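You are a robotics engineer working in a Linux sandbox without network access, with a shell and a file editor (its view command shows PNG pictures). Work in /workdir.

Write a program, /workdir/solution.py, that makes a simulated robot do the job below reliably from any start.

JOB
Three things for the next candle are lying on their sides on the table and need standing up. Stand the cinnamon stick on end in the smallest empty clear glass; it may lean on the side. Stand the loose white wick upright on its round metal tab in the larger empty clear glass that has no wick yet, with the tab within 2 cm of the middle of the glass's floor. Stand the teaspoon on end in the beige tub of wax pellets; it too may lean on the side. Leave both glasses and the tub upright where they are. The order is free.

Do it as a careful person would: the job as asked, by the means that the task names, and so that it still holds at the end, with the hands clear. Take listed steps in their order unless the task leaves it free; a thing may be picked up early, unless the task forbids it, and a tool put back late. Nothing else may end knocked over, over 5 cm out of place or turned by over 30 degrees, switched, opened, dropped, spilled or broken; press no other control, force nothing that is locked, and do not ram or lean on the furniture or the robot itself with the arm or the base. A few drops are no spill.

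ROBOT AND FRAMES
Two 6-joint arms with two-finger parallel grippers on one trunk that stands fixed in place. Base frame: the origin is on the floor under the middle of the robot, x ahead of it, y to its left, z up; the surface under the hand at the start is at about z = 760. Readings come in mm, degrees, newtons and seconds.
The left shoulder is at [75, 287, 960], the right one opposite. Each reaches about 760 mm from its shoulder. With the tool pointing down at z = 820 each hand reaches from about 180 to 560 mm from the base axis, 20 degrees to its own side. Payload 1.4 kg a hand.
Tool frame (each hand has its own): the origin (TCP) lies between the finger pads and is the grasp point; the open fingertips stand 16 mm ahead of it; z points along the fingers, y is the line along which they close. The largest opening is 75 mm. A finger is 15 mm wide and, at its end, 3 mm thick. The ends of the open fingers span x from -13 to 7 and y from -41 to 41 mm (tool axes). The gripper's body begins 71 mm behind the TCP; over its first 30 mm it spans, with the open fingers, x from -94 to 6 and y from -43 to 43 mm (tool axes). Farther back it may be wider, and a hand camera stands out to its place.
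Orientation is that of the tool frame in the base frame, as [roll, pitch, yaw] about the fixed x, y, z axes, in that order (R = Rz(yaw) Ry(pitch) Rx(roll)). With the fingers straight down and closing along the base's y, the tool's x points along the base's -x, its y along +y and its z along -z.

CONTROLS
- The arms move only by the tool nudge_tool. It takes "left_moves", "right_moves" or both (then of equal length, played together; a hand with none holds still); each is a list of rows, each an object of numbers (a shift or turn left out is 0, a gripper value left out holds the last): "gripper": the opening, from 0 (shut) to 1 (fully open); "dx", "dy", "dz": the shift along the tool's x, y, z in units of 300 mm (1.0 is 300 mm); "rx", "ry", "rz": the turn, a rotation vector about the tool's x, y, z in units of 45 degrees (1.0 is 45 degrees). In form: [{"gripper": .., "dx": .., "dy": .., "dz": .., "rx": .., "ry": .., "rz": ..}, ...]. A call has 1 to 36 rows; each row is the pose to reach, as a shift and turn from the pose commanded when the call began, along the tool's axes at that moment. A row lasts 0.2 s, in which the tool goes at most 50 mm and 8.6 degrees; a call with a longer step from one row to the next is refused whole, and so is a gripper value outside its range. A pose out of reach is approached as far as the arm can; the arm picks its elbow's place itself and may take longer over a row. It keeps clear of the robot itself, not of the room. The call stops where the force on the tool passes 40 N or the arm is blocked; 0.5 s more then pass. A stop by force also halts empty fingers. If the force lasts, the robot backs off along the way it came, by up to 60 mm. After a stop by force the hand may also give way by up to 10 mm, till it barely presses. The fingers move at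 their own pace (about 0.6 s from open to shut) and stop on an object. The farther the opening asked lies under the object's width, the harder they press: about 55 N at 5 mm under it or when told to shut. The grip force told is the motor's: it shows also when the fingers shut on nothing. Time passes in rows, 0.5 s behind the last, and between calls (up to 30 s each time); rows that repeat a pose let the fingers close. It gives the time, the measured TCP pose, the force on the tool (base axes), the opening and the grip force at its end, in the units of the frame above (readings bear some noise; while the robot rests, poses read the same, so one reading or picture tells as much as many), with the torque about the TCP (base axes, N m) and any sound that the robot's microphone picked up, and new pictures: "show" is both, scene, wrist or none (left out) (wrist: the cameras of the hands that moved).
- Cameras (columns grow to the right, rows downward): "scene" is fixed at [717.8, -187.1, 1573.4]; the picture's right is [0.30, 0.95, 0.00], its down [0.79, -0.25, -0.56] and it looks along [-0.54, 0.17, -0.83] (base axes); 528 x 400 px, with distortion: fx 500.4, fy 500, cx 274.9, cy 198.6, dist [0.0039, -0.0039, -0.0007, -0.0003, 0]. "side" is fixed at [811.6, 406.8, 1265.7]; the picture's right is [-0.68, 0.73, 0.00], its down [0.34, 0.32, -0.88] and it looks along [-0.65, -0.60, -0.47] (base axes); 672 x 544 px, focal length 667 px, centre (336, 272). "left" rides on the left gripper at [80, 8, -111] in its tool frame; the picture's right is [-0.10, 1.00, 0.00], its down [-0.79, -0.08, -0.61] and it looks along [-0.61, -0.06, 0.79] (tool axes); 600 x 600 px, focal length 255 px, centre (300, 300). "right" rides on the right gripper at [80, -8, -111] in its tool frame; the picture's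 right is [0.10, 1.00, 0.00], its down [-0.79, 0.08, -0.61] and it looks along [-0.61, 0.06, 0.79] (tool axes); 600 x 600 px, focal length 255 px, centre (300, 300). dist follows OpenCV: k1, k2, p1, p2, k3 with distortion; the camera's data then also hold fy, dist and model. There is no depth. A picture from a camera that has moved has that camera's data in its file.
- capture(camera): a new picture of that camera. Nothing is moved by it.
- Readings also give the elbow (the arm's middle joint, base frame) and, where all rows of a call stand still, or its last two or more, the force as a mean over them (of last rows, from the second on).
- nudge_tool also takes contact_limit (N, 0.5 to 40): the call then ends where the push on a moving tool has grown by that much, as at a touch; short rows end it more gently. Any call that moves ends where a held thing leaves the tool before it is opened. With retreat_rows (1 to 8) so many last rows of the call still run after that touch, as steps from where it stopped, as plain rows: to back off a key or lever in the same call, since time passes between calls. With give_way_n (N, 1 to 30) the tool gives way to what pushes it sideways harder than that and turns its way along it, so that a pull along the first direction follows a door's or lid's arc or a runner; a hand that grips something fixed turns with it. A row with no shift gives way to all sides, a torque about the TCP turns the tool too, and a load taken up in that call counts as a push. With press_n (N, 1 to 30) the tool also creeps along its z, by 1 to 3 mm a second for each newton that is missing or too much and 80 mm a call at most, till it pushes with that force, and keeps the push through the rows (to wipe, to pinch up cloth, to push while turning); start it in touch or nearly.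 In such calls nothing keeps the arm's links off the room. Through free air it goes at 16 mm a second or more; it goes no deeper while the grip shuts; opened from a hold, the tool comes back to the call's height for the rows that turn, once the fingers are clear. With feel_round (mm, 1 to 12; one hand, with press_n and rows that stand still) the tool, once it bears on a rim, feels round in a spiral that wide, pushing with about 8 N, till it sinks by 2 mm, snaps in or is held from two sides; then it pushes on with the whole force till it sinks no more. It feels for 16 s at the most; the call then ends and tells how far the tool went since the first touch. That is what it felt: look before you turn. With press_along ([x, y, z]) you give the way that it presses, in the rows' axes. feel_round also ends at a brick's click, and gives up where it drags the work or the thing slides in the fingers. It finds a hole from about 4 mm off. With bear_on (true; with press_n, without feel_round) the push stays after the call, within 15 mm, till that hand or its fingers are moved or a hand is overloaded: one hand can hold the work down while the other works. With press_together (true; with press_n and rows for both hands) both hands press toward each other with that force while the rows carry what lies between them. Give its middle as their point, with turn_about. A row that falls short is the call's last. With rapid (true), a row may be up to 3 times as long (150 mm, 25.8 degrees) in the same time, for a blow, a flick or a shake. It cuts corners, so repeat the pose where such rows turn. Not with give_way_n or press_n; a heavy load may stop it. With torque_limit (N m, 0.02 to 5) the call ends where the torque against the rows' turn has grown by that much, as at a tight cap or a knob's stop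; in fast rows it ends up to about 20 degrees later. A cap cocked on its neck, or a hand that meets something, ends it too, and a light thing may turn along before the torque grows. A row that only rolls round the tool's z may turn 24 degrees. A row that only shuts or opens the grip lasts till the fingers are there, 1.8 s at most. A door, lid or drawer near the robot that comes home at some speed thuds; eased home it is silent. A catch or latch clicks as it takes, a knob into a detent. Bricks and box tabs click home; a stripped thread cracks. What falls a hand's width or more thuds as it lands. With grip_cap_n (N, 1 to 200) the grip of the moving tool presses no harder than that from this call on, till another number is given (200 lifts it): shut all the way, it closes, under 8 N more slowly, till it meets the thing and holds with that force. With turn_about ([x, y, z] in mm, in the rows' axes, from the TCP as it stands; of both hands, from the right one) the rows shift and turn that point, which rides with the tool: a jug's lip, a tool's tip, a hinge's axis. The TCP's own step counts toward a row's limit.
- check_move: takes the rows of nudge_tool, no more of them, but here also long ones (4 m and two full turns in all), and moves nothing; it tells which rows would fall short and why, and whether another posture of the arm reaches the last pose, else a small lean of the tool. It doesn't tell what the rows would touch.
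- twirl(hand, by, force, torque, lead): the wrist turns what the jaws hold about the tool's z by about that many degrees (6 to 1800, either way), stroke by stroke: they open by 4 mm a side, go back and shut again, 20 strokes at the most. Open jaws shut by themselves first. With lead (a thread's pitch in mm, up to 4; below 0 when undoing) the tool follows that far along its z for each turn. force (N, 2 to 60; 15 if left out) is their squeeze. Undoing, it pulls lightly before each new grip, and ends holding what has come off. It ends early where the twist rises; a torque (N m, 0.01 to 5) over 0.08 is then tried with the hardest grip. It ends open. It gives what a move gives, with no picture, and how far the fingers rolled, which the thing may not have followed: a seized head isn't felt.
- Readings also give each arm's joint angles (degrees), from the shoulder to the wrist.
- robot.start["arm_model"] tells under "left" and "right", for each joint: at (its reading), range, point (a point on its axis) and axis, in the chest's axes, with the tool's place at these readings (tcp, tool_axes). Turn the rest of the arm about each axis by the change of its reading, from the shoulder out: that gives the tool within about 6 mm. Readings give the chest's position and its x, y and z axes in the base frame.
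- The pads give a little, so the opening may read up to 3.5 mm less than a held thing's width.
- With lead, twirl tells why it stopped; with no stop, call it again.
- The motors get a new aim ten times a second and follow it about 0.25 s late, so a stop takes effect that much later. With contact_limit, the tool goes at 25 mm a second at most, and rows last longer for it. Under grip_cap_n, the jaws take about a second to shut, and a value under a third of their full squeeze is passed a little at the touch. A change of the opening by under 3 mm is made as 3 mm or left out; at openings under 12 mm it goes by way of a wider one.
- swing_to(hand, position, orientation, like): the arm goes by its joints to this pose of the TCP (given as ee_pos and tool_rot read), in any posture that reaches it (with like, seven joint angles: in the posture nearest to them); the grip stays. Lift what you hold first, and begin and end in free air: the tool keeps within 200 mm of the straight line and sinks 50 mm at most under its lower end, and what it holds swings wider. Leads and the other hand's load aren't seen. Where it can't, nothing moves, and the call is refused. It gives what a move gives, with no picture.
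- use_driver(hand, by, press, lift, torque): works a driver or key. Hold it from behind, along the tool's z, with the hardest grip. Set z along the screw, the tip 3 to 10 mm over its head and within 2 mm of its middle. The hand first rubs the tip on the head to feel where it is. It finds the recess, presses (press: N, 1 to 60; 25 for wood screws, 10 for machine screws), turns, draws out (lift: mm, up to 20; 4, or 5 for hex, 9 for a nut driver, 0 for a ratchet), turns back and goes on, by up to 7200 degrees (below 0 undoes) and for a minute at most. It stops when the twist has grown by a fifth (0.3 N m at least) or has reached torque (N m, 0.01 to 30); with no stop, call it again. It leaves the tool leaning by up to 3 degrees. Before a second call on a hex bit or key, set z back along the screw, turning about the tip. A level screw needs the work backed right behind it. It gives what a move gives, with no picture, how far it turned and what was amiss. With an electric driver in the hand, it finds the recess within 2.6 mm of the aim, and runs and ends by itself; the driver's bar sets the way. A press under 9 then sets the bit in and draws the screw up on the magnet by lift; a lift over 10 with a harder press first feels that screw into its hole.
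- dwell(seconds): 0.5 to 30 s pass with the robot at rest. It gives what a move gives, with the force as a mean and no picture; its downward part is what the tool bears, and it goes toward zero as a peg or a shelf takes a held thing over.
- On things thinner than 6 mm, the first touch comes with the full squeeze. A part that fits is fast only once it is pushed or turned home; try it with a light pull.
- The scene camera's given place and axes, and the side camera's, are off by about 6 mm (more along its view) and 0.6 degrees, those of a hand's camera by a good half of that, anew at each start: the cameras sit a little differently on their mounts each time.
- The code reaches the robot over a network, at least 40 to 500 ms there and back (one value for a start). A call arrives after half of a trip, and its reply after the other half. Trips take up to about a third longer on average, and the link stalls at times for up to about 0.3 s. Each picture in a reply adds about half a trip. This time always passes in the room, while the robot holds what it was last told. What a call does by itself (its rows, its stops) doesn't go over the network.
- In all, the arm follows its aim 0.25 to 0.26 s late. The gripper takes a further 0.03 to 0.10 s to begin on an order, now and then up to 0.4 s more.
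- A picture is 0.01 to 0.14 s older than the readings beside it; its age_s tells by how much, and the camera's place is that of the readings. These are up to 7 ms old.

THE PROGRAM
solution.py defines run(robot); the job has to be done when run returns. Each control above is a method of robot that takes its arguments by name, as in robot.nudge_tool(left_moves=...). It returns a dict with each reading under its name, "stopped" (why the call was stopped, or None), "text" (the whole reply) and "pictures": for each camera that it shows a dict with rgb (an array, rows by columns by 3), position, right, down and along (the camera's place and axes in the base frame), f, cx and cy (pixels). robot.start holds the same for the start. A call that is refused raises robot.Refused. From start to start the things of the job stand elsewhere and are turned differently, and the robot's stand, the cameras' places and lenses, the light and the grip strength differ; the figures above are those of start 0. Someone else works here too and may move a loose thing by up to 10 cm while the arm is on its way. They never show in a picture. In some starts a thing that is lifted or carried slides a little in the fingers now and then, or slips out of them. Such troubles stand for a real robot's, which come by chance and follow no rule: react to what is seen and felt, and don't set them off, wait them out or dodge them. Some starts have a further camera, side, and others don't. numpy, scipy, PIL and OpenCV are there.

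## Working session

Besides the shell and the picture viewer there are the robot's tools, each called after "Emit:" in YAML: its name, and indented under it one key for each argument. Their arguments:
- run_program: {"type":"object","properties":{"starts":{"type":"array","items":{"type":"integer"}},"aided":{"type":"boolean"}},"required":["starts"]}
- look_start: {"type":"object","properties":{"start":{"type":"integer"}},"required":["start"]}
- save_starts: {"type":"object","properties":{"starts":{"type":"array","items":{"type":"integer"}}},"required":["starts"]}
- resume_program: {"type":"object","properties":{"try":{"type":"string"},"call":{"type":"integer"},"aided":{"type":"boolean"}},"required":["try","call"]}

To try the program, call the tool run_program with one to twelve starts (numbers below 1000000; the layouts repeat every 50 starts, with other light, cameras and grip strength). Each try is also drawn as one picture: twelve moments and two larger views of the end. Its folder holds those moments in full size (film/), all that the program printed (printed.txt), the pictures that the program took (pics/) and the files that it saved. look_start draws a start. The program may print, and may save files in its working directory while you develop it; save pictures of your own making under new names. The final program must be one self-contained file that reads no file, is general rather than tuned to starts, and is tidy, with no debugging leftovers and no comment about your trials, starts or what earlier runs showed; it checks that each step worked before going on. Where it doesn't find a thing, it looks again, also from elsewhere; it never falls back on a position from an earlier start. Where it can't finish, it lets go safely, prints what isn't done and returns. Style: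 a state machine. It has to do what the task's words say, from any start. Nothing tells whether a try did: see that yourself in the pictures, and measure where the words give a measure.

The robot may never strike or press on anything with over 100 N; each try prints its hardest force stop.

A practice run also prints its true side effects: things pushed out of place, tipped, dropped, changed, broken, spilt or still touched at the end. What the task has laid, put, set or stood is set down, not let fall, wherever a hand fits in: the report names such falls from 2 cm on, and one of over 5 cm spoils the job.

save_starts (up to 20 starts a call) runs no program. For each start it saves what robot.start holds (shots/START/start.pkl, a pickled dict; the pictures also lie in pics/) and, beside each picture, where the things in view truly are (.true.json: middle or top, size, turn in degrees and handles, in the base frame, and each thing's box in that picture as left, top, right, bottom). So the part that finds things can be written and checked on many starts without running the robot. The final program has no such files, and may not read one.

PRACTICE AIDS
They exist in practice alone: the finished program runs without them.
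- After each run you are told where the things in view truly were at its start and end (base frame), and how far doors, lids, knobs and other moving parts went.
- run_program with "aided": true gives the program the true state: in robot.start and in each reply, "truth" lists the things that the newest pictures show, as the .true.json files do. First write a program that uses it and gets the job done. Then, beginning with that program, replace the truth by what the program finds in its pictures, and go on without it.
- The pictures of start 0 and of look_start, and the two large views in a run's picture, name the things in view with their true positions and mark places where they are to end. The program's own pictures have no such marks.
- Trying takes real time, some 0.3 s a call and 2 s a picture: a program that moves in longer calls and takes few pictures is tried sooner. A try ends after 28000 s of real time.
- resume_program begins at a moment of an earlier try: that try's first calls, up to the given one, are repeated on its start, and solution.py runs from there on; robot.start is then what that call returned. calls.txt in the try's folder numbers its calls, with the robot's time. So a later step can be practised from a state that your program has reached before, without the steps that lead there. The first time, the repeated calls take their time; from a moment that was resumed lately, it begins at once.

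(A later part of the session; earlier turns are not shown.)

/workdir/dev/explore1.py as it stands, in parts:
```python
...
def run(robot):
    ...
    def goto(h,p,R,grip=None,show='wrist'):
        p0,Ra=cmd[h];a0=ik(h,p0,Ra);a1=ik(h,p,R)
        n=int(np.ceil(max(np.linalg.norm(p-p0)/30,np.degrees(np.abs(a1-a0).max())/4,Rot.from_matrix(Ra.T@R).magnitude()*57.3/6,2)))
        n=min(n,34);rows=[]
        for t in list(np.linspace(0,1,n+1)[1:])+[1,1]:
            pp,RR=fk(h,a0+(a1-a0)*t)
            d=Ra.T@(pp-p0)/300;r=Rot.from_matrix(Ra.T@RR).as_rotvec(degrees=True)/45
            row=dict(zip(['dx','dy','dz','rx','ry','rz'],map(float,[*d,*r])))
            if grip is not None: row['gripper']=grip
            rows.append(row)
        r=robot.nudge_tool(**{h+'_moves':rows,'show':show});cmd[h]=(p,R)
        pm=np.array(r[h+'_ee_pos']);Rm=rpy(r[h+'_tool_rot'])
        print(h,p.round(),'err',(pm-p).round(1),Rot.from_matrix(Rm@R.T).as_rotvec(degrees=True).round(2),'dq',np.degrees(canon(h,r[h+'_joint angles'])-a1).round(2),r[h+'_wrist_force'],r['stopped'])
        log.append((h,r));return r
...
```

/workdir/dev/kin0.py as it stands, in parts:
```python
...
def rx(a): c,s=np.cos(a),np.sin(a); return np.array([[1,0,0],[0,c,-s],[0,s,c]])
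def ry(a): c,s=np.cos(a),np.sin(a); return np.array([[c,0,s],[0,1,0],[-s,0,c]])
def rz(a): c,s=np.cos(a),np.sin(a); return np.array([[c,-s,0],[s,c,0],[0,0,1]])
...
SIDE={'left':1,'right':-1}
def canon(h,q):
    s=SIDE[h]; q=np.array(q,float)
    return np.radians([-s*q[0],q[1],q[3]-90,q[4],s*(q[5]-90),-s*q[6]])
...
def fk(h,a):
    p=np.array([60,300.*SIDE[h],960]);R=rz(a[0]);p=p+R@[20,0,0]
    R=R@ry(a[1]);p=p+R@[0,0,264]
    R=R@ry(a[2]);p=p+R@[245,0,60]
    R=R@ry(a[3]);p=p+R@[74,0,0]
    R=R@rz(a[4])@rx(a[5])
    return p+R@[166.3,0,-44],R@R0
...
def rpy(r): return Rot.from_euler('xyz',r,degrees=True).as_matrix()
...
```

View /workdir/runs/004_start0/film.png

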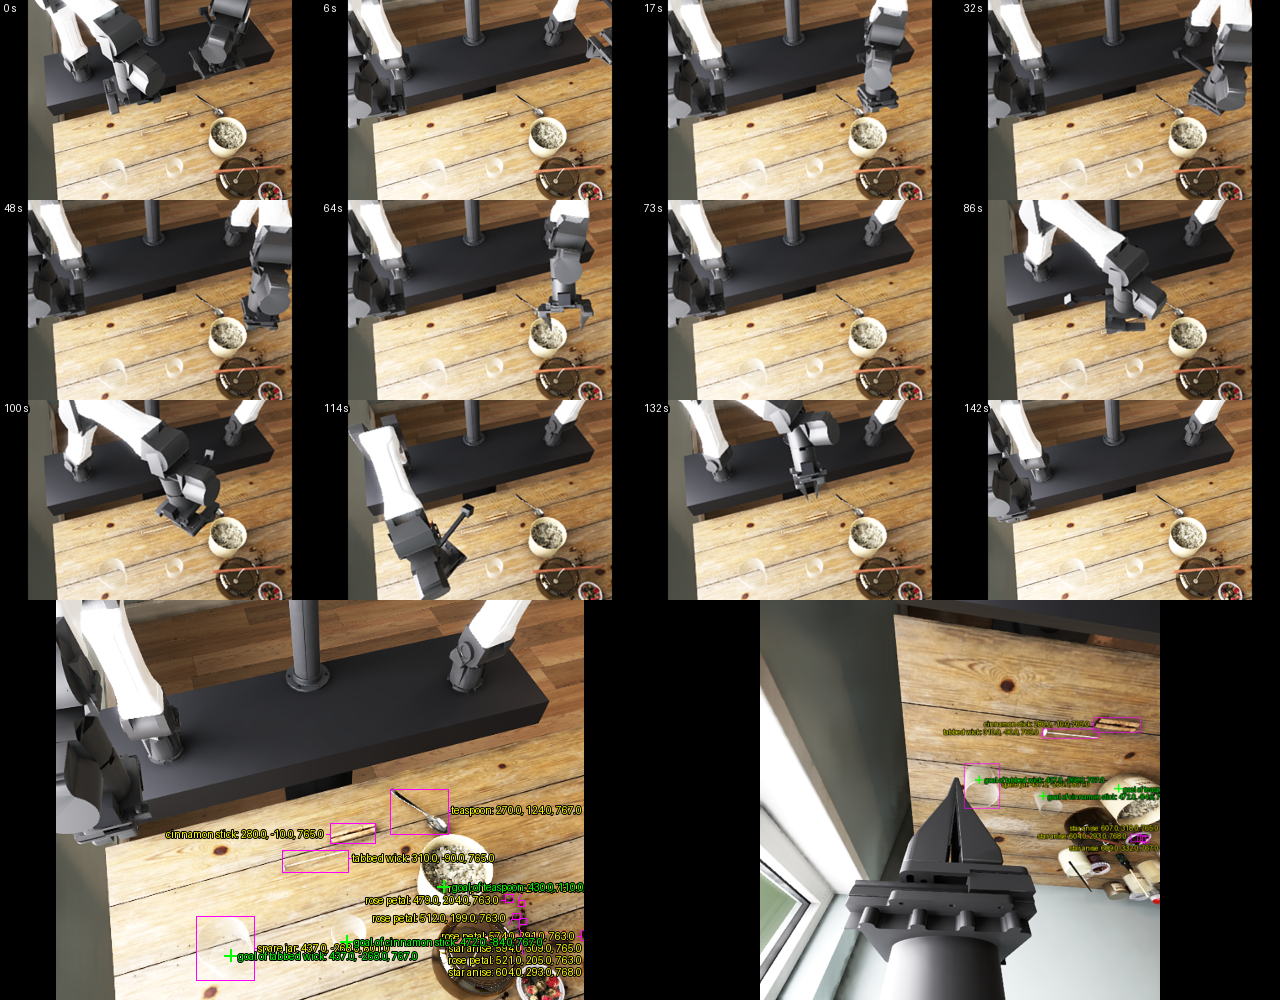

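```bash
cd /workdir; cat > dev/ba0.py <<'E'
import sys;sys.path.insert(0,'/workdir/dev')
from kin0 import *
import pickle,cv2,time
from scipy.optimize import least_squares
np.set_printoptions(precision=2,suppress=True,linewidth=170)
X0,X1,Y0,Y1=180,720,-380,380
def cam(p): return np.array(p['position'],float),np.array([p['right'],p['down'],p['along']],float).T
def orth(R):
    u,_,v=np.linalg.svd(R);return u@v
def project(p,C,R,P):
    q=(P-C)@R; z=np.maximum(q[...,2],1e-3); x=q[...,0]/z;y=q[...,1]/z
    if 'dist' in p:
        k1,k2,p1,p2,k3=p['dist'];r2=x*x+y*y;g=1+k1*r2+k2*r2*r2
        x,y=x*g+2*p1*x*y+p2*(r2+2*x*x),y*g+p1*(r2+2*y*y)+2*p2*x*y
    return np.stack([p['f']*x+p['cx']-.5,p.get('fy',p['f'])*y+p['cy']-.5],-1)
def ortho(p,C,R,res=1.0):
    X,Y=np.meshgrid(np.arange(X0,X1,res),np.arange(Y0,Y1,res),indexing='ij')
    uv=project(p,C,R,np.stack([X,Y,X*0+760],-1)).astype(np.float32)
    return cv2.remap(p['rgb'],uv[...,0],uv[...,1],cv2.INTER_CUBIC)
if __name__=='__main__':
    log=pickle.load(open(sys.argv[1],'rb'))
    ims=[]
    for h,r in log[3:4]+log[4:9]+log[22:25]:
        p=r['pictures'][h];C,R=cam(p);ims.append(ortho(p,C,R,1.2))
    cv2.imwrite('/tmp/m.png',np.vstack([np.hstack(ims[i:i+3]) for i in (0,3,6)])[:,:,::-1])
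E
python3 dev/ba0.py runs/004_start0/log.pkl
```

```text
(no output)
```

View /tmp/m.png

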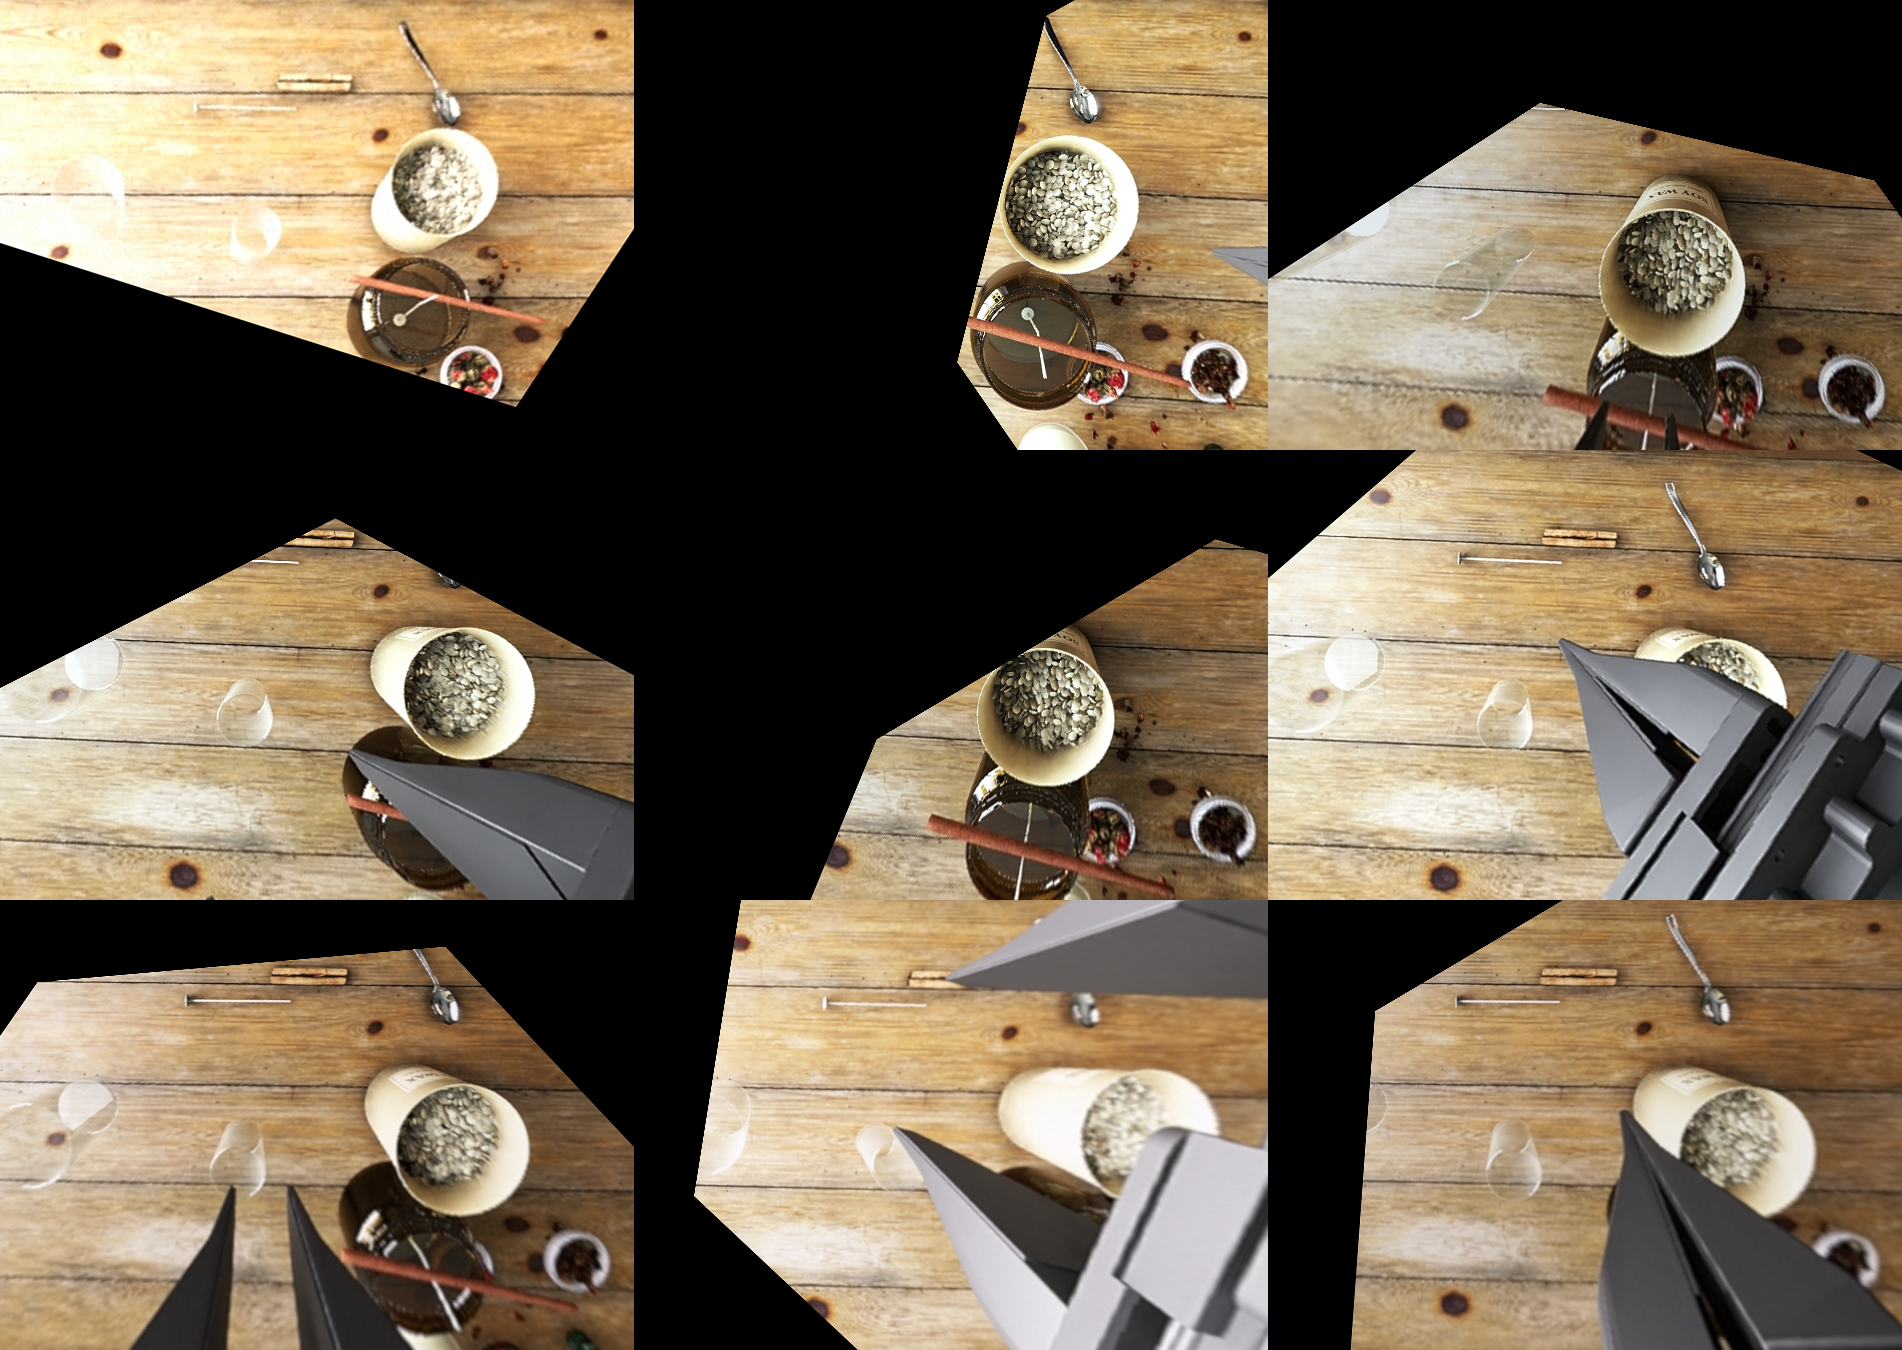

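```bash
cd /workdir; cat > dev/ba1.py <<'E'
from ba0 import *
import scipy.sparse as sp
sift=cv2.SIFT_create(nfeatures=2500,contrastThreshold=0.02,edgeThreshold=20)
def rays(p,uv):
    x=(uv[:,0]+.5-p['cx'])/p['f'];y=(uv[:,1]+.5-p['cy'])/p.get('fy',p['f'])
    if 'dist' in p:
        K=np.eye(3);xy=cv2.undistortPoints(np.stack([x,y],-1)[:,None],K,np.array(p['dist']))[:,0];x,y=xy.T
    return np.stack([x,y,x*0+1],-1)
def feats(p,C,R):
    o=ortho(p,C,R);g=o.astype(np.float32).mean(2);valid=(g>0).astype(np.uint8)
    l=np.log(g+20);hp=l-cv2.GaussianBlur(l,(0,0),10);s=np.sqrt(cv2.GaussianBlur(hp*hp,(0,0),15))+0.03
    im=np.clip(128+45*hp/s,0,255).astype(np.uint8)
    wood=cv2.GaussianBlur((o[...,0].astype(np.float32)-o[...,2])/(g+10),(0,0),3)>0.08
    k=sift.detect(im,(cv2.erode(valid,np.ones((11,11)))*wood).astype(np.uint8))
    k=list({(round(q.pt[0],1),round(q.pt[1],1)):q for q in k}.values())
    for q in k:q.angle=0
    k,d=sift.compute(im,k)
    xy=np.array([[X0+q.pt[1]-.25,Y0+q.pt[0]-.25,760] for q in k]);r=(xy-C)@R
    return xy[:,:2].astype(np.float32),r/r[:,2:],d
def match(a,b):
    D=(a[2]**2).sum(1)[:,None]+(b[2]**2).sum(1)[None]-2*a[2]@b[2].T
    far=(np.abs(a[0][:,None,0]-b[0][None,:,0])>60)|(np.abs(a[0][:,None,1]-b[0][None,:,1])>60)
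    D[far]=1e9;j=D.argmin(1);i=np.arange(len(j));d1=D[i,j].copy();mut=D.argmin(0)[j]==i;D[i,j]=1e9
    g=(d1<0.7*D.min(1))&mut;i,j=i[g],j[g]
    if len(i)<12:return None
    H,m=cv2.findHomography(a[0][i],b[0][j],cv2.RANSAC,1.2)
    if H is None or m.sum()<12:return None
    m=m.ravel()>0;return i[m],j[m]
def adjust(views,fix=0):
    F=[feats(p,*cam(p)) for p in views];n=len(views);I=[];J=[];A=[];B=[];cnt=np.zeros(n)
    for i in range(n):
        for j in range(i):
            m=match(F[i],F[j])
            if m is None:continue
            cnt[i]+=len(m[0]);cnt[j]+=len(m[0])
            k=np.random.permutation(len(m[0]))[:60]
            I+=[i]*len(k);J+=[j]*len(k);A.append(F[i][1][m[0][k]]);B.append(F[j][1][m[1][k]])
    I=np.array(I);J=np.array(J);A=np.vstack(A);B=np.vstack(B)
    I,J,A,B=np.r_[I,J],np.r_[J,I],np.r_[A,B],np.r_[B,A]
    C0=np.array([cam(p)[0] for p in views]);Rr=np.array([orth(cam(p)[1]) for p in views]);f=np.array([p['f'] for p in views])
    C=C0.copy();R=Rr.copy()
    def res(Ci,Ri,Cj,Rj):
        d=np.einsum('nij,nj->ni',Ri,A);P=Ci+d*((760-Ci[:,2])/d[:,2])[:,None]
        q=np.einsum('nij,ni->nj',Rj,P-Cj);return (q[:,:2]/q[:,2:]-B[:,:2])*f[J,None]
    for it in range(12):
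        r0=res(C[I],R[I],C[J],R[J]);Jm=np.zeros((len(I),2,12))
        for k in range(6):
            e=np.zeros(3);e[k%3]=1e-4;dR=Rot.from_rotvec(e/57.3).as_matrix()
            C2,R2=(C+e,R) if k<3 else (C,dR@R)
            Jm[:,:,k]=(res(C2[I],R2[I],C[J],R[J])-r0)/1e-4;Jm[:,:,6+k]=(res(C[I],R[I],C2[J],R2[J])-r0)/1e-4
        w=1/(1+(r0**2).sum(1)/max(0.5,400/4**it))
        cols=np.concatenate([6*I[:,None]+np.arange(6),6*J[:,None]+np.arange(6)],1)
        S=sp.csr_matrix((Jm.ravel(),(np.repeat(np.arange(2*len(I)),12),np.repeat(cols,2,0).ravel())),shape=(2*len(I),6*n))
        W=sp.diags(np.repeat(w,2));H=(S.T@W@S).toarray();g=S.T@W@r0.ravel()
        x=np.hstack([C-C0,Rot.from_matrix(R@Rr.transpose(0,2,1)).as_rotvec(degrees=True)]).ravel()
        pw=np.tile([1/15**2]*3+[1/4**2]*3,n)
        dx=-np.linalg.solve(H+np.diag(pw),g+pw*x).reshape(n,6)
        C+=dx[:,:3];R=Rot.from_rotvec(dx[:,3:],degrees=True).as_matrix()@R
    print('med res px',np.median(np.linalg.norm(r0,axis=1)))
    return C,R,x.reshape(n,6),cnt
if __name__=='__main__':
    log=pickle.load(open(sys.argv[1],'rb'))
    ent=[(h,r) for h,r in log[1:] if h in r['pictures']]
    t=time.time();C,R,x,cnt=adjust([r['pictures'][h] for h,r in ent]);print(time.time()-t)
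    for k,(h,r) in enumerate(ent):
        print(h[0],x[k],int(cnt[k]),np.degrees(canon(h,r[h+'_joint angles'])).round() if h!='scene' else '')
    pickle.dump((ent,C,R,cnt),open(sys.argv[1].replace('log.pkl','ba.pkl'),'wb'))
E
cd dev; python3 ba1.py ../runs/004_start0/log.pkl
```

```text
med res px 0.26713600105111934
46.6745879650116
l [ 2.05 -0.84  2.07 -1.15 -0.72  1.78] 6200 [-0.  4. -1. 88.  0. -0.]
r [-3.48  0.62 -0.07 -0.98 -1.31  0.13] 6463 [-6.  3. -0. 88. -0. -6.]
s [-4.72 -6.08  1.35 -0.3  -0.2  -0.55] 4236 
l [ 9.89 -2.02  4.07 -1.29 -0.26  2.16] 4868 [ -19.   36.  -26.   85.   12. -101.]
l [-0.66 -2.19 -0.14 -1.37  0.44  1.25] 6301 [-33.  15.   4.  49.  13. -23.]
l [ 3.88 -5.75  3.14 -0.51  0.99  1.44] 9981 [-37.  58. -73.  88.  -2. -73.]
l [ 1.47 -4.29  3.35 -2.    0.03  0.62] 5887 [-23.  -0.  16.  47.  20. -54.]
l [ 4.7  -3.65  2.53  0.09  1.12  1.65] 9587 [-38.  36. -29.  78. -18. -88.]
l [ 3.07 -4.89  2.87 -0.72  0.19  1.81] 7579 [-23.  27. -14.  78.  -0. -50.]
l [-4.21  0.1  -3.01 -0.52  0.75  1.46] 6778 [-49.  26.  -8.  55.   7.   0.]
l [-0.89 -4.5  -2.67 -1.55  0.23  0.71] 5225 [-35.  53. -55.  69.  24. -15.]
l [ 1.8  -3.41  2.63 -1.26  0.66  1.08] 9042 [-37.  12.  11.  46.  15. -80.]
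l [-0.65 -2.12 -0.14 -1.44  0.13  1.19] 4198 [-24.  28. -14.  59.   8.   1.]
l [ 4.2  -2.64  4.55 -1.44 -0.13  1.34] 6254 [ -7.  12.   1.  66.   1. -42.]
l [-3.64 -1.79 -1.17 -0.8   0.98  0.81] 7955 [-52.   8.  13.  39.  18. -41.]
l [-3.72 -2.79  0.23 -0.33  0.8   1.26] 7019 [-45.  22.  -2.  53.   1. -36.]
l [-1.05 -3.45 -2.06 -1.11  0.25  1.53] 8755 [-46.  23.  -3.  59.  26. -49.]
l [-0.07 -1.36 -2.64 -1.81  0.38  0.04] 3620 [-30.  12.  15.  21.  17.   8.]
l [ 5.33 -4.19  5.94 -0.92  0.89  1.21] 6246 [-15.  60. -68.  88. -17. -56.]
l [ 2.96  0.65  0.54 -1.91 -0.97  1.38] 3739 [  9.  14. -17.  81.   1.  25.]
r [-3.23 -1.31  3.15 -1.19 -1.45 -0.6 ] 11625 [  9.  27. -13.  57.  26. -35.]
r [ 1.41  3.75 -2.86 -0.54 -1.66 -0.17] 9567 [ 35.  35. -31.  83.  -5.  35.]
r [-4.77  3.83  0.65 -0.56 -1.9   0.21] 11130 [ 32.  29. -15.  81.   3. -42.]
r [-0.54  4.16 -1.97 -0.76 -1.92 -0.18] 13381 [ 34.  33. -23.  77.  13.  12.]
r [-0.27  5.55 -3.38 -0.54 -1.63 -0.17] 12969 [ 44.  32. -24.  76.  -8.  20.]
r [-1.41  6.13 -0.98 -0.82 -1.84 -0.21] 12322 [37. 19. -2. 54.  6. 16.]
r [ 1.87  3.04 -2.03 -0.84 -1.97 -0.1 ] 8657 [ 33.  29. -24.  70.   7.  93.]
r [-0.24  5.52 -3.66 -0.61 -2.01 -0.21] 11254 [ 38.  35. -23.  76.  12.  29.]
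r [-3.94  3.37  1.14 -0.85 -1.64 -0.04] 12108 [ 22.   9.  12.  59.   9. -23.]
r [ 0.64 -1.17 -2.91 -1.02 -1.68  0.22] 10469 [  6.  38. -22.  77.  15.  66.]
r [-2.02  6.04 -1.75 -0.71 -1.92 -0.37] 9647 [ 44.  32. -20.  68.  12.   0.]
r [-5.73  0.22  5.11 -1.18 -1.61 -0.3 ] 10706 [ 13.   4.   8.  59.  28. -68.]
r [-2.25  2.68  0.1  -0.81 -1.73 -0.29] 11900 [23. 12.  6. 62.  9. -1.]
r [ 1.69  5.07 -0.14 -0.59 -1.68 -0.47] 8115 [ 48.   2.  12.  49. -24.  51.]
r [ 3.16  5.91 -2.19 -0.62 -1.56  0.04] 7069 [ 44.  52. -60.  87. -25.  64.]
r [ 2.61  1.15 -0.29 -1.06 -1.33 -0.27] 7950 [ 13.  42. -46.  74.  -1.  36.]
r [-3.26  0.66  0.4  -0.99 -1.28  0.12] 7498 [-6.  3. -0. 88. -0. -6.]
```

```bash
cd /workdir/dev; cat > fit1.py <<'E'
from ba0 import *
ent,C,R,cnt=pickle.load(open(sys.argv[1],'rb'))
def frames(h,a):
    out=[];p=np.array([60,300.*SIDE[h],960]);R=rz(a[0]);out.append((p,R[:,2]));p=p+R@[20,0,0];out.append((p,R[:,1]))
    R=R@ry(a[1]);p=p+R@[0,0,264];out.append((p,R[:,1]))
    R=R@ry(a[2]);p=p+R@[245,0,60];out.append((p,R[:,1]))
    R=R@ry(a[3]);p=p+R@[74,0,0];out.append((p,R[:,2]))
    R=R@rz(a[4]);out.append((p,R[:,0]));R=R@rx(a[5])
    return out,p+R@[80,0,0]
def grav(h,a):
    fr,com=frames(h,a)
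    ms=[(1,(fr[1][0]+fr[2][0])/2,1.3),(2,(fr[2][0]+fr[3][0])/2,1.0),(3,(fr[3][0]+fr[4][0])/2,.45),(4,fr[4][0],.4),(5,com,.7)]
    return np.array([sum(np.cross(c-fr[j][0],[0,0,-9.81*m])@fr[j][1]/1000 for k,c,m in ms if k>=j) for j in range(6)])
data=[(h,canon(h,r[h+'_joint angles']),np.array(r[h+'_ee_pos']),rpy(r[h+'_tool_rot']),*cam(r['pictures'][h]),C[k],R[k],np.array(r[h+'_wrist_force'])) for k,(h,r) in enumerate(ent) if h!='scene' and cnt[k]>300]
G=[grav(d[0],d[1]) for d in data]
def resid(x,mode,show=False):
    out=[];g=x[:4];X=x[4:].reshape(2,-1)
    for d,gr in zip(data,G):
        h,a,p,Rt,C0,Rc0,Cm,Rm,F=d;y=X[int(h=='right')]
        da=y[:6].copy()
        if 'g' in mode: da+=y[12:18]*gr
        if 's' in mode: da+=y[18:24]*np.tanh(gr/0.1)
        if 'k' in mode: da+=y[24:30]*a
        p0,Ra=fk(h,a);p1,R1=fk(h,a+np.radians(da))
        Cc=p1+R1@(Ra.T@(C0-p0)+y[6:9]);Rc=R1@Rot.from_rotvec(y[9:12],degrees=True).as_matrix()@Ra.T@orth(Rc0)
        if 'b' in mode:
            Rb=Rot.from_rotvec(y[33:36],degrees=True).as_matrix();b=np.array([60,300*SIDE[h],920]);Cc=Rb@(Cc-b)+b+y[30:33];Rc=Rb@Rc
        o=np.array([400,0,760]);Rg=rz(np.radians(g[2]));Cg=Rg@(Cm-o)*(1+g[3]/100)+o+[g[0],g[1],0];Rg=Rg@Rm
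        out.append(np.r_[(Cg-Cc),Rot.from_matrix(Rg@Rc.T).as_rotvec(degrees=True)])
        if show: print(h[0],out[-1],np.degrees(a).round(),gr.round(1))
    out=np.array(out)
    if show is not False or mode.endswith('!'): print('rms',np.sqrt((out**2).mean(0)))
    sig=np.r_[[2]*6,[3]*3,[.4]*3,[.3,.3,.3,1,1,1],[.5]*6,[.5]*6,[2]*3,[.5]*3]
    return np.r_[(out/[.7,.7,.7,.15,.15,.15]).ravel(),(X/sig).ravel(),g/10]
for mode in ['','g','gs','gk','gb','gskb']:
    s=least_squares(resid,np.zeros(4+72),args=(mode,));print(mode,'cost',s.cost,s.x[:4]);resid(s.x,mode+'!')
    for y in s.x[4:].reshape(2,-1): print('  off',y[:6],'cam',y[6:12],'g',y[12:18],*(['s',y[18:24]] if 's' in mode else []),*(['k',y[24:30]] if 'k' in mode else []),*(['b',y[30:]] if 'b' in mode else []))
    if mode=='g' and len(sys.argv)>2: resid(s.x,mode,True)
E
python3 fit1.py ../runs/004_start0/ba.pkl v
```

```text
 cost 223.8845488045983 [ 1.24  2.09  1.06 -0.87]
rms [0.58 0.63 1.13 0.32 0.2  0.19]
  off [ 0.7   0.28  0.32 -0.51 -1.1  -1.95] cam [ 2.04 -1.37 -1.01 -0.2  -0.29 -0.03] g [-0.  0. -0.  0.  0. -0.]
  off [ 0.54  0.18  0.18 -1.39 -1.42 -0.49] cam [-2.3   3.16  0.26 -0.05 -0.07 -0.15] g [0. 0. 0. 0. 0. 0.]
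g cost 190.1346668541747 [ 0.87  1.78  1.02 -0.9 ]
rms [0.56 0.59 1.1  0.31 0.12 0.19]
  off [ 0.59 -0.22 -1.81 -0.39 -1.14 -2.03] cam [ 1.73 -1.25  0.52 -0.27 -0.35 -0.04] g [-0.    0.04  0.37  0.41  0.33 -0.  ]
  off [ 0.53 -0.34 -0.65 -1.37 -1.43 -0.47] cam [-2.24  3.09  0.89 -0.09 -0.07 -0.15] g [0.   0.05 0.16 0.32 0.38 0.  ]
l [ 0.03  0.21  0.14 -0.29 -0.06  0.14] [-0.  4. -1. 88.  0. -0.] [ 0.   5.6  5.  -0.  -0.   0. ]
r [-0.03  0.22 -0.05  0.49 -0.1   0.01] [-6.  3. -0. 88. -0. -6.] [ 0.   5.4  5.  -0.   0.   0. ]
l [ 0.59  0.74  1.86 -0.49 -0.26  0.45] [ -19.   36.  -26.   85.   12. -101.] [ 0.   9.8  5.  -0.1 -0.1  0. ]
l [ 0.54  0.39  0.01  0.09 -0.    0.15] [-33.  15.   4.  49.  13. -23.] [ 0.   7.8  5.6  0.6 -0.1  0. ]
l [ 1.1  -0.31 -0.84  0.3  -0.06  0.12] [-37.  58. -73.  88.  -2. -73.] [ 0.  11.9  4.9  0.4  0.  -0. ]
l [-0.73 -1.19  1.14 -0.39 -0.22 -0.34] [-23.  -0.  16.  47.  20. -54.] [ 0.   5.7  5.7  0.7 -0.2  0. ]
l [ 0.09  0.46 -1.83  0.26 -0.1   0.27] [-38.  36. -29.  78. -18. -88.] [ 0.  10.   5.2  0.1  0.2 -0. ]
l [-0.51 -0.75  0.31 -0.06  0.08  0.16] [-23.  27. -14.  78.  -0. -50.] [ 0.   8.8  5.  -0.   0.   0. ]
l [ 0.09  0.06 -1.56  0.7  -0.08  0.22] [-49.  26.  -8.  55.   7.   0.] [ 0.   9.1  5.5  0.4 -0.1 -0. ]
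l [-0.83 -0.65  0.67  0.07 -0.05 -0.16] [-35.  53. -55.  69.  24. -15.] [ 0.  12.   5.4  0.6 -0.2 -0. ]
l [-0.21  0.12 -0.87 -0.01 -0.13 -0.12] [-37.  12.  11.  46.  15. -80.] [ 0.   7.3  5.5  0.5 -0.1 -0. ]
l [-0.02 -0.28  1.37  0.04 -0.11 -0.03] [-24.  28. -14.  59.   8.   1.] [ 0.   9.4  5.5  0.5 -0.1 -0. ]
l [-0.44  0.16  1.44 -0.36 -0.18 -0.13] [ -7.  12.   1.  66.   1. -42.] [ 0.   7.1  5.3  0.3 -0.  -0. ]
l [ 0.03  0.12 -2.07  0.47 -0.07 -0.09] [-52.   8.  13.  39.  18. -41.] [ 0.   6.9  5.8  0.7 -0.1 -0. ]
l [-0.99 -0.13 -1.75  0.54 -0.11 -0.09] [-45.  22.  -2.  53.   1. -36.] [ 0.   8.6  5.5  0.4 -0.  -0. ]
l [-0.06  0.46 -1.7   0.29  0.06  0.29] [-46.  23.  -3.  59.  26. -49.] [ 0.   8.6  5.3  0.3 -0.2 -0. ]
l [ 1.33 -0.73  1.29  0.1  -0.26 -0.29] [-30.  12.  15.  21.  17.   8.] [ 0.   7.7  5.9  1.  -0.1 -0. ]
l [-0.6  -0.17  2.02 -0.16 -0.05 -0.17] [-15.  60. -68.  88. -17. -56.] [ 0.  12.1  5.   0.3  0.2 -0. ]
l [ 0.61  0.43  0.67 -0.55 -0.25  0.02] [  9.  14. -17.  81.   1.  25.] [ 0.   7.1  5.2  0.3 -0.   0. ]
r [-0.18 -1.4   1.35  0.14 -0.1  -0.17] [  9.  27. -13.  57.  26. -35.] [ 0.   9.3  5.5  0.5 -0.2  0. ]
r [ 0.54 -0.76 -0.21  0.01  0.04 -0.21] [ 35.  35. -31.  83.  -5.  35.] [ 0.   9.8  5.1  0.1  0.  -0. ]
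r [-0.92  0.73 -0.21 -0.11 -0.21 -0.02] [ 32.  29. -15.  81.   3. -42.] [ 0.   8.9  4.9 -0.1 -0.   0. ]
r [ 0.51 -0.82  0.1  -0.27 -0.07 -0.19] [ 34.  33. -23.  77.  13.  12.] [ 0.   9.6  5.1  0.1 -0.1  0. ]
r [ 0.44 -0.49 -1.15 -0.24  0.08 -0.17] [ 44.  32. -24.  76.  -8.  20.] [0.  9.6 5.2 0.1 0.1 0. ]
r [-0.29  0.83 -0.45 -0.25 -0.09  0.17] [37. 19. -2. 54.  6. 16.] [ 0.   8.2  5.6  0.5 -0.1  0. ]
r [-0.78  0.69 -0.36 -0.04 -0.19  0.21] [ 33.  29. -24.  70.   7.  93.] [ 0.   9.4  5.4  0.4 -0.1 -0. ]
r [ 0.26  0.03 -0.43 -0.25 -0.12 -0.27] [ 38.  35. -23.  76.  12.  29.] [ 0.   9.9  5.1  0.  -0.1  0. ]
r [-0.22  0.59  0.1   0.03  0.04  0.11] [ 22.   9.  12.  59.   9. -23.] [ 0.   6.7  5.3  0.3 -0.1  0. ]
r [ 0.18 -0.    1.6   0.33 -0.17  0.09] [  6.  38. -22.  77.  15.  66.] [ 0.  10.1  5.  -0.1 -0.1  0. ]
r [ 0.04 -0.08 -0.7  -0.45 -0.08 -0.23] [ 44.  32. -20.  68.  12.   0.] [ 0.   9.8  5.3  0.3 -0.1  0. ]
r [-0.23  0.85  0.78  0.05 -0.05  0.12] [ 13.   4.   8.  59.  28. -68.] [ 0.   6.1  5.5  0.5 -0.2  0. ]
r [ 0.02 -0.7   0.31  0.05 -0.03 -0.13] [23. 12.  6. 62.  9. -1.] [ 0.   7.1  5.3  0.3 -0.1  0. ]
r [ 1.1  -0.38 -1.25 -0.18 -0.06  0.08] [ 48.   2.  12.  49. -24.  51.] [0.  6.1 5.7 0.7 0.2 0. ]
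r [-0.78  0.79 -0.76 -0.1   0.    0.21] [ 44.  52. -60.  87. -25.  64.] [ 0.  11.5  5.   0.3  0.2  0. ]
r [ 0.15  0.66  1.03  0.22 -0.1   0.12] [ 13.  42. -46.  74.  -1.  36.] [ 0.  10.9  5.3  0.5  0.  -0. ]
r [ 0.18  0.27  0.33  0.5  -0.07  0.01] [-6.  3. -0. 88. -0. -6.] [ 0.   5.4  5.   0.   0.  -0. ]
rms [0.56 0.59 1.1  0.31 0.12 0.19]
gs cost 183.89176746021386 [ 0.99  1.8   1.01 -0.9 ]
rms [0.56 0.59 1.11 0.3  0.12 0.19]
  off [ 0.6  -0.16 -1.86 -0.44 -1.14 -2.01] cam [ 1.66 -1.27  0.45 -0.27 -0.35 -0.04] g [ 0.    0.04  0.4   0.06 -0.16  0.  ] s [-0.   -0.01 -0.12  0.23  0.1  -0.  ]
  off [ 0.52 -0.29 -0.69 -1.38 -1.42 -0.47] cam [-2.27  3.13  0.91 -0.09 -0.07 -0.15] g [ 0.    0.05  0.17  0.06 -0.53 -0.  ] s [-0.   -0.02 -0.04  0.13  0.19  0.  ]
gk cost 183.4327652524955 [ 1.01  1.8   1.03 -0.9 ]
rms [0.55 0.59 1.08 0.31 0.12 0.18]
  off [ 0.57 -0.88 -1.11 -0.45 -1.13 -1.97] cam [ 1.53 -1.19  0.42 -0.27 -0.34 -0.04] g [ 0.    0.16  0.24  0.45  0.21 -0.  ] k [-0.01 -0.68  0.08  0.02 -0.06  0.12]
  off [ 0.57 -0.23 -0.68 -1.21 -1.42 -0.47] cam [-2.1   3.1   0.68 -0.08 -0.05 -0.15] g [0.   0.04 0.15 0.21 0.34 0.  ] k [-0.1  -0.   -0.04 -0.13 -0.03 -0.1 ]
gb cost 56.84296929597411 [-0.87  1.23  1.03 -0.74]
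rms [0.56 0.57 0.2  0.06 0.05 0.14]
  off [ 0.59  0.83  0.13 -0.7  -1.73 -2.21] cam [ 1.57 -1.16  0.11 -0.29 -0.04 -0.04] g [-0.    0.03  0.07  0.35  1.18  0.  ] b [ 0.15  1.1   0.43  0.23 -1.43  0.04]
  off [ 0.46  0.27  0.04 -1.48 -1.02 -0.45] cam [-2.17  2.96  1.05 -0.12 -0.   -0.13] g [-0.    0.04  0.08  0.34  0.91 -0.  ] b [-0.11 -1.15  0.48 -0.04 -0.91  0.03]
gskb cost 48.515833570180654 [-0.58  1.01  1.01 -0.94]
rms [0.53 0.57 0.19 0.05 0.04 0.12]
  off [ 0.47  0.93  0.05 -0.58 -1.74 -2.17] cam [ 1.26 -1.26  0.01 -0.29 -0.04 -0.04] g [-0.    0.02  0.08  0.11  0.16  0.  ] s [-0.    0.06  0.    0.09  0.14  0.  ] k [-0.26 -0.11 -0.13 -0.14 -0.2   0.05] b [ 0.13  0.93 -0.03  0.25 -1.45  0.03]
  off [ 0.51  0.35  0.03 -1.37 -1.01 -0.44] cam [-2.31  2.97  0.82 -0.12 -0.   -0.13] g [ 0.    0.04  0.07  0.03  0.41 -0.  ] s [0.   0.02 0.   0.11 0.06 0.  ] k [-0.2  -0.03 -0.04 -0.09 -0.14 -0.08] b [-0.11 -0.97 -0.26 -0.05 -0.9   0.03]
```

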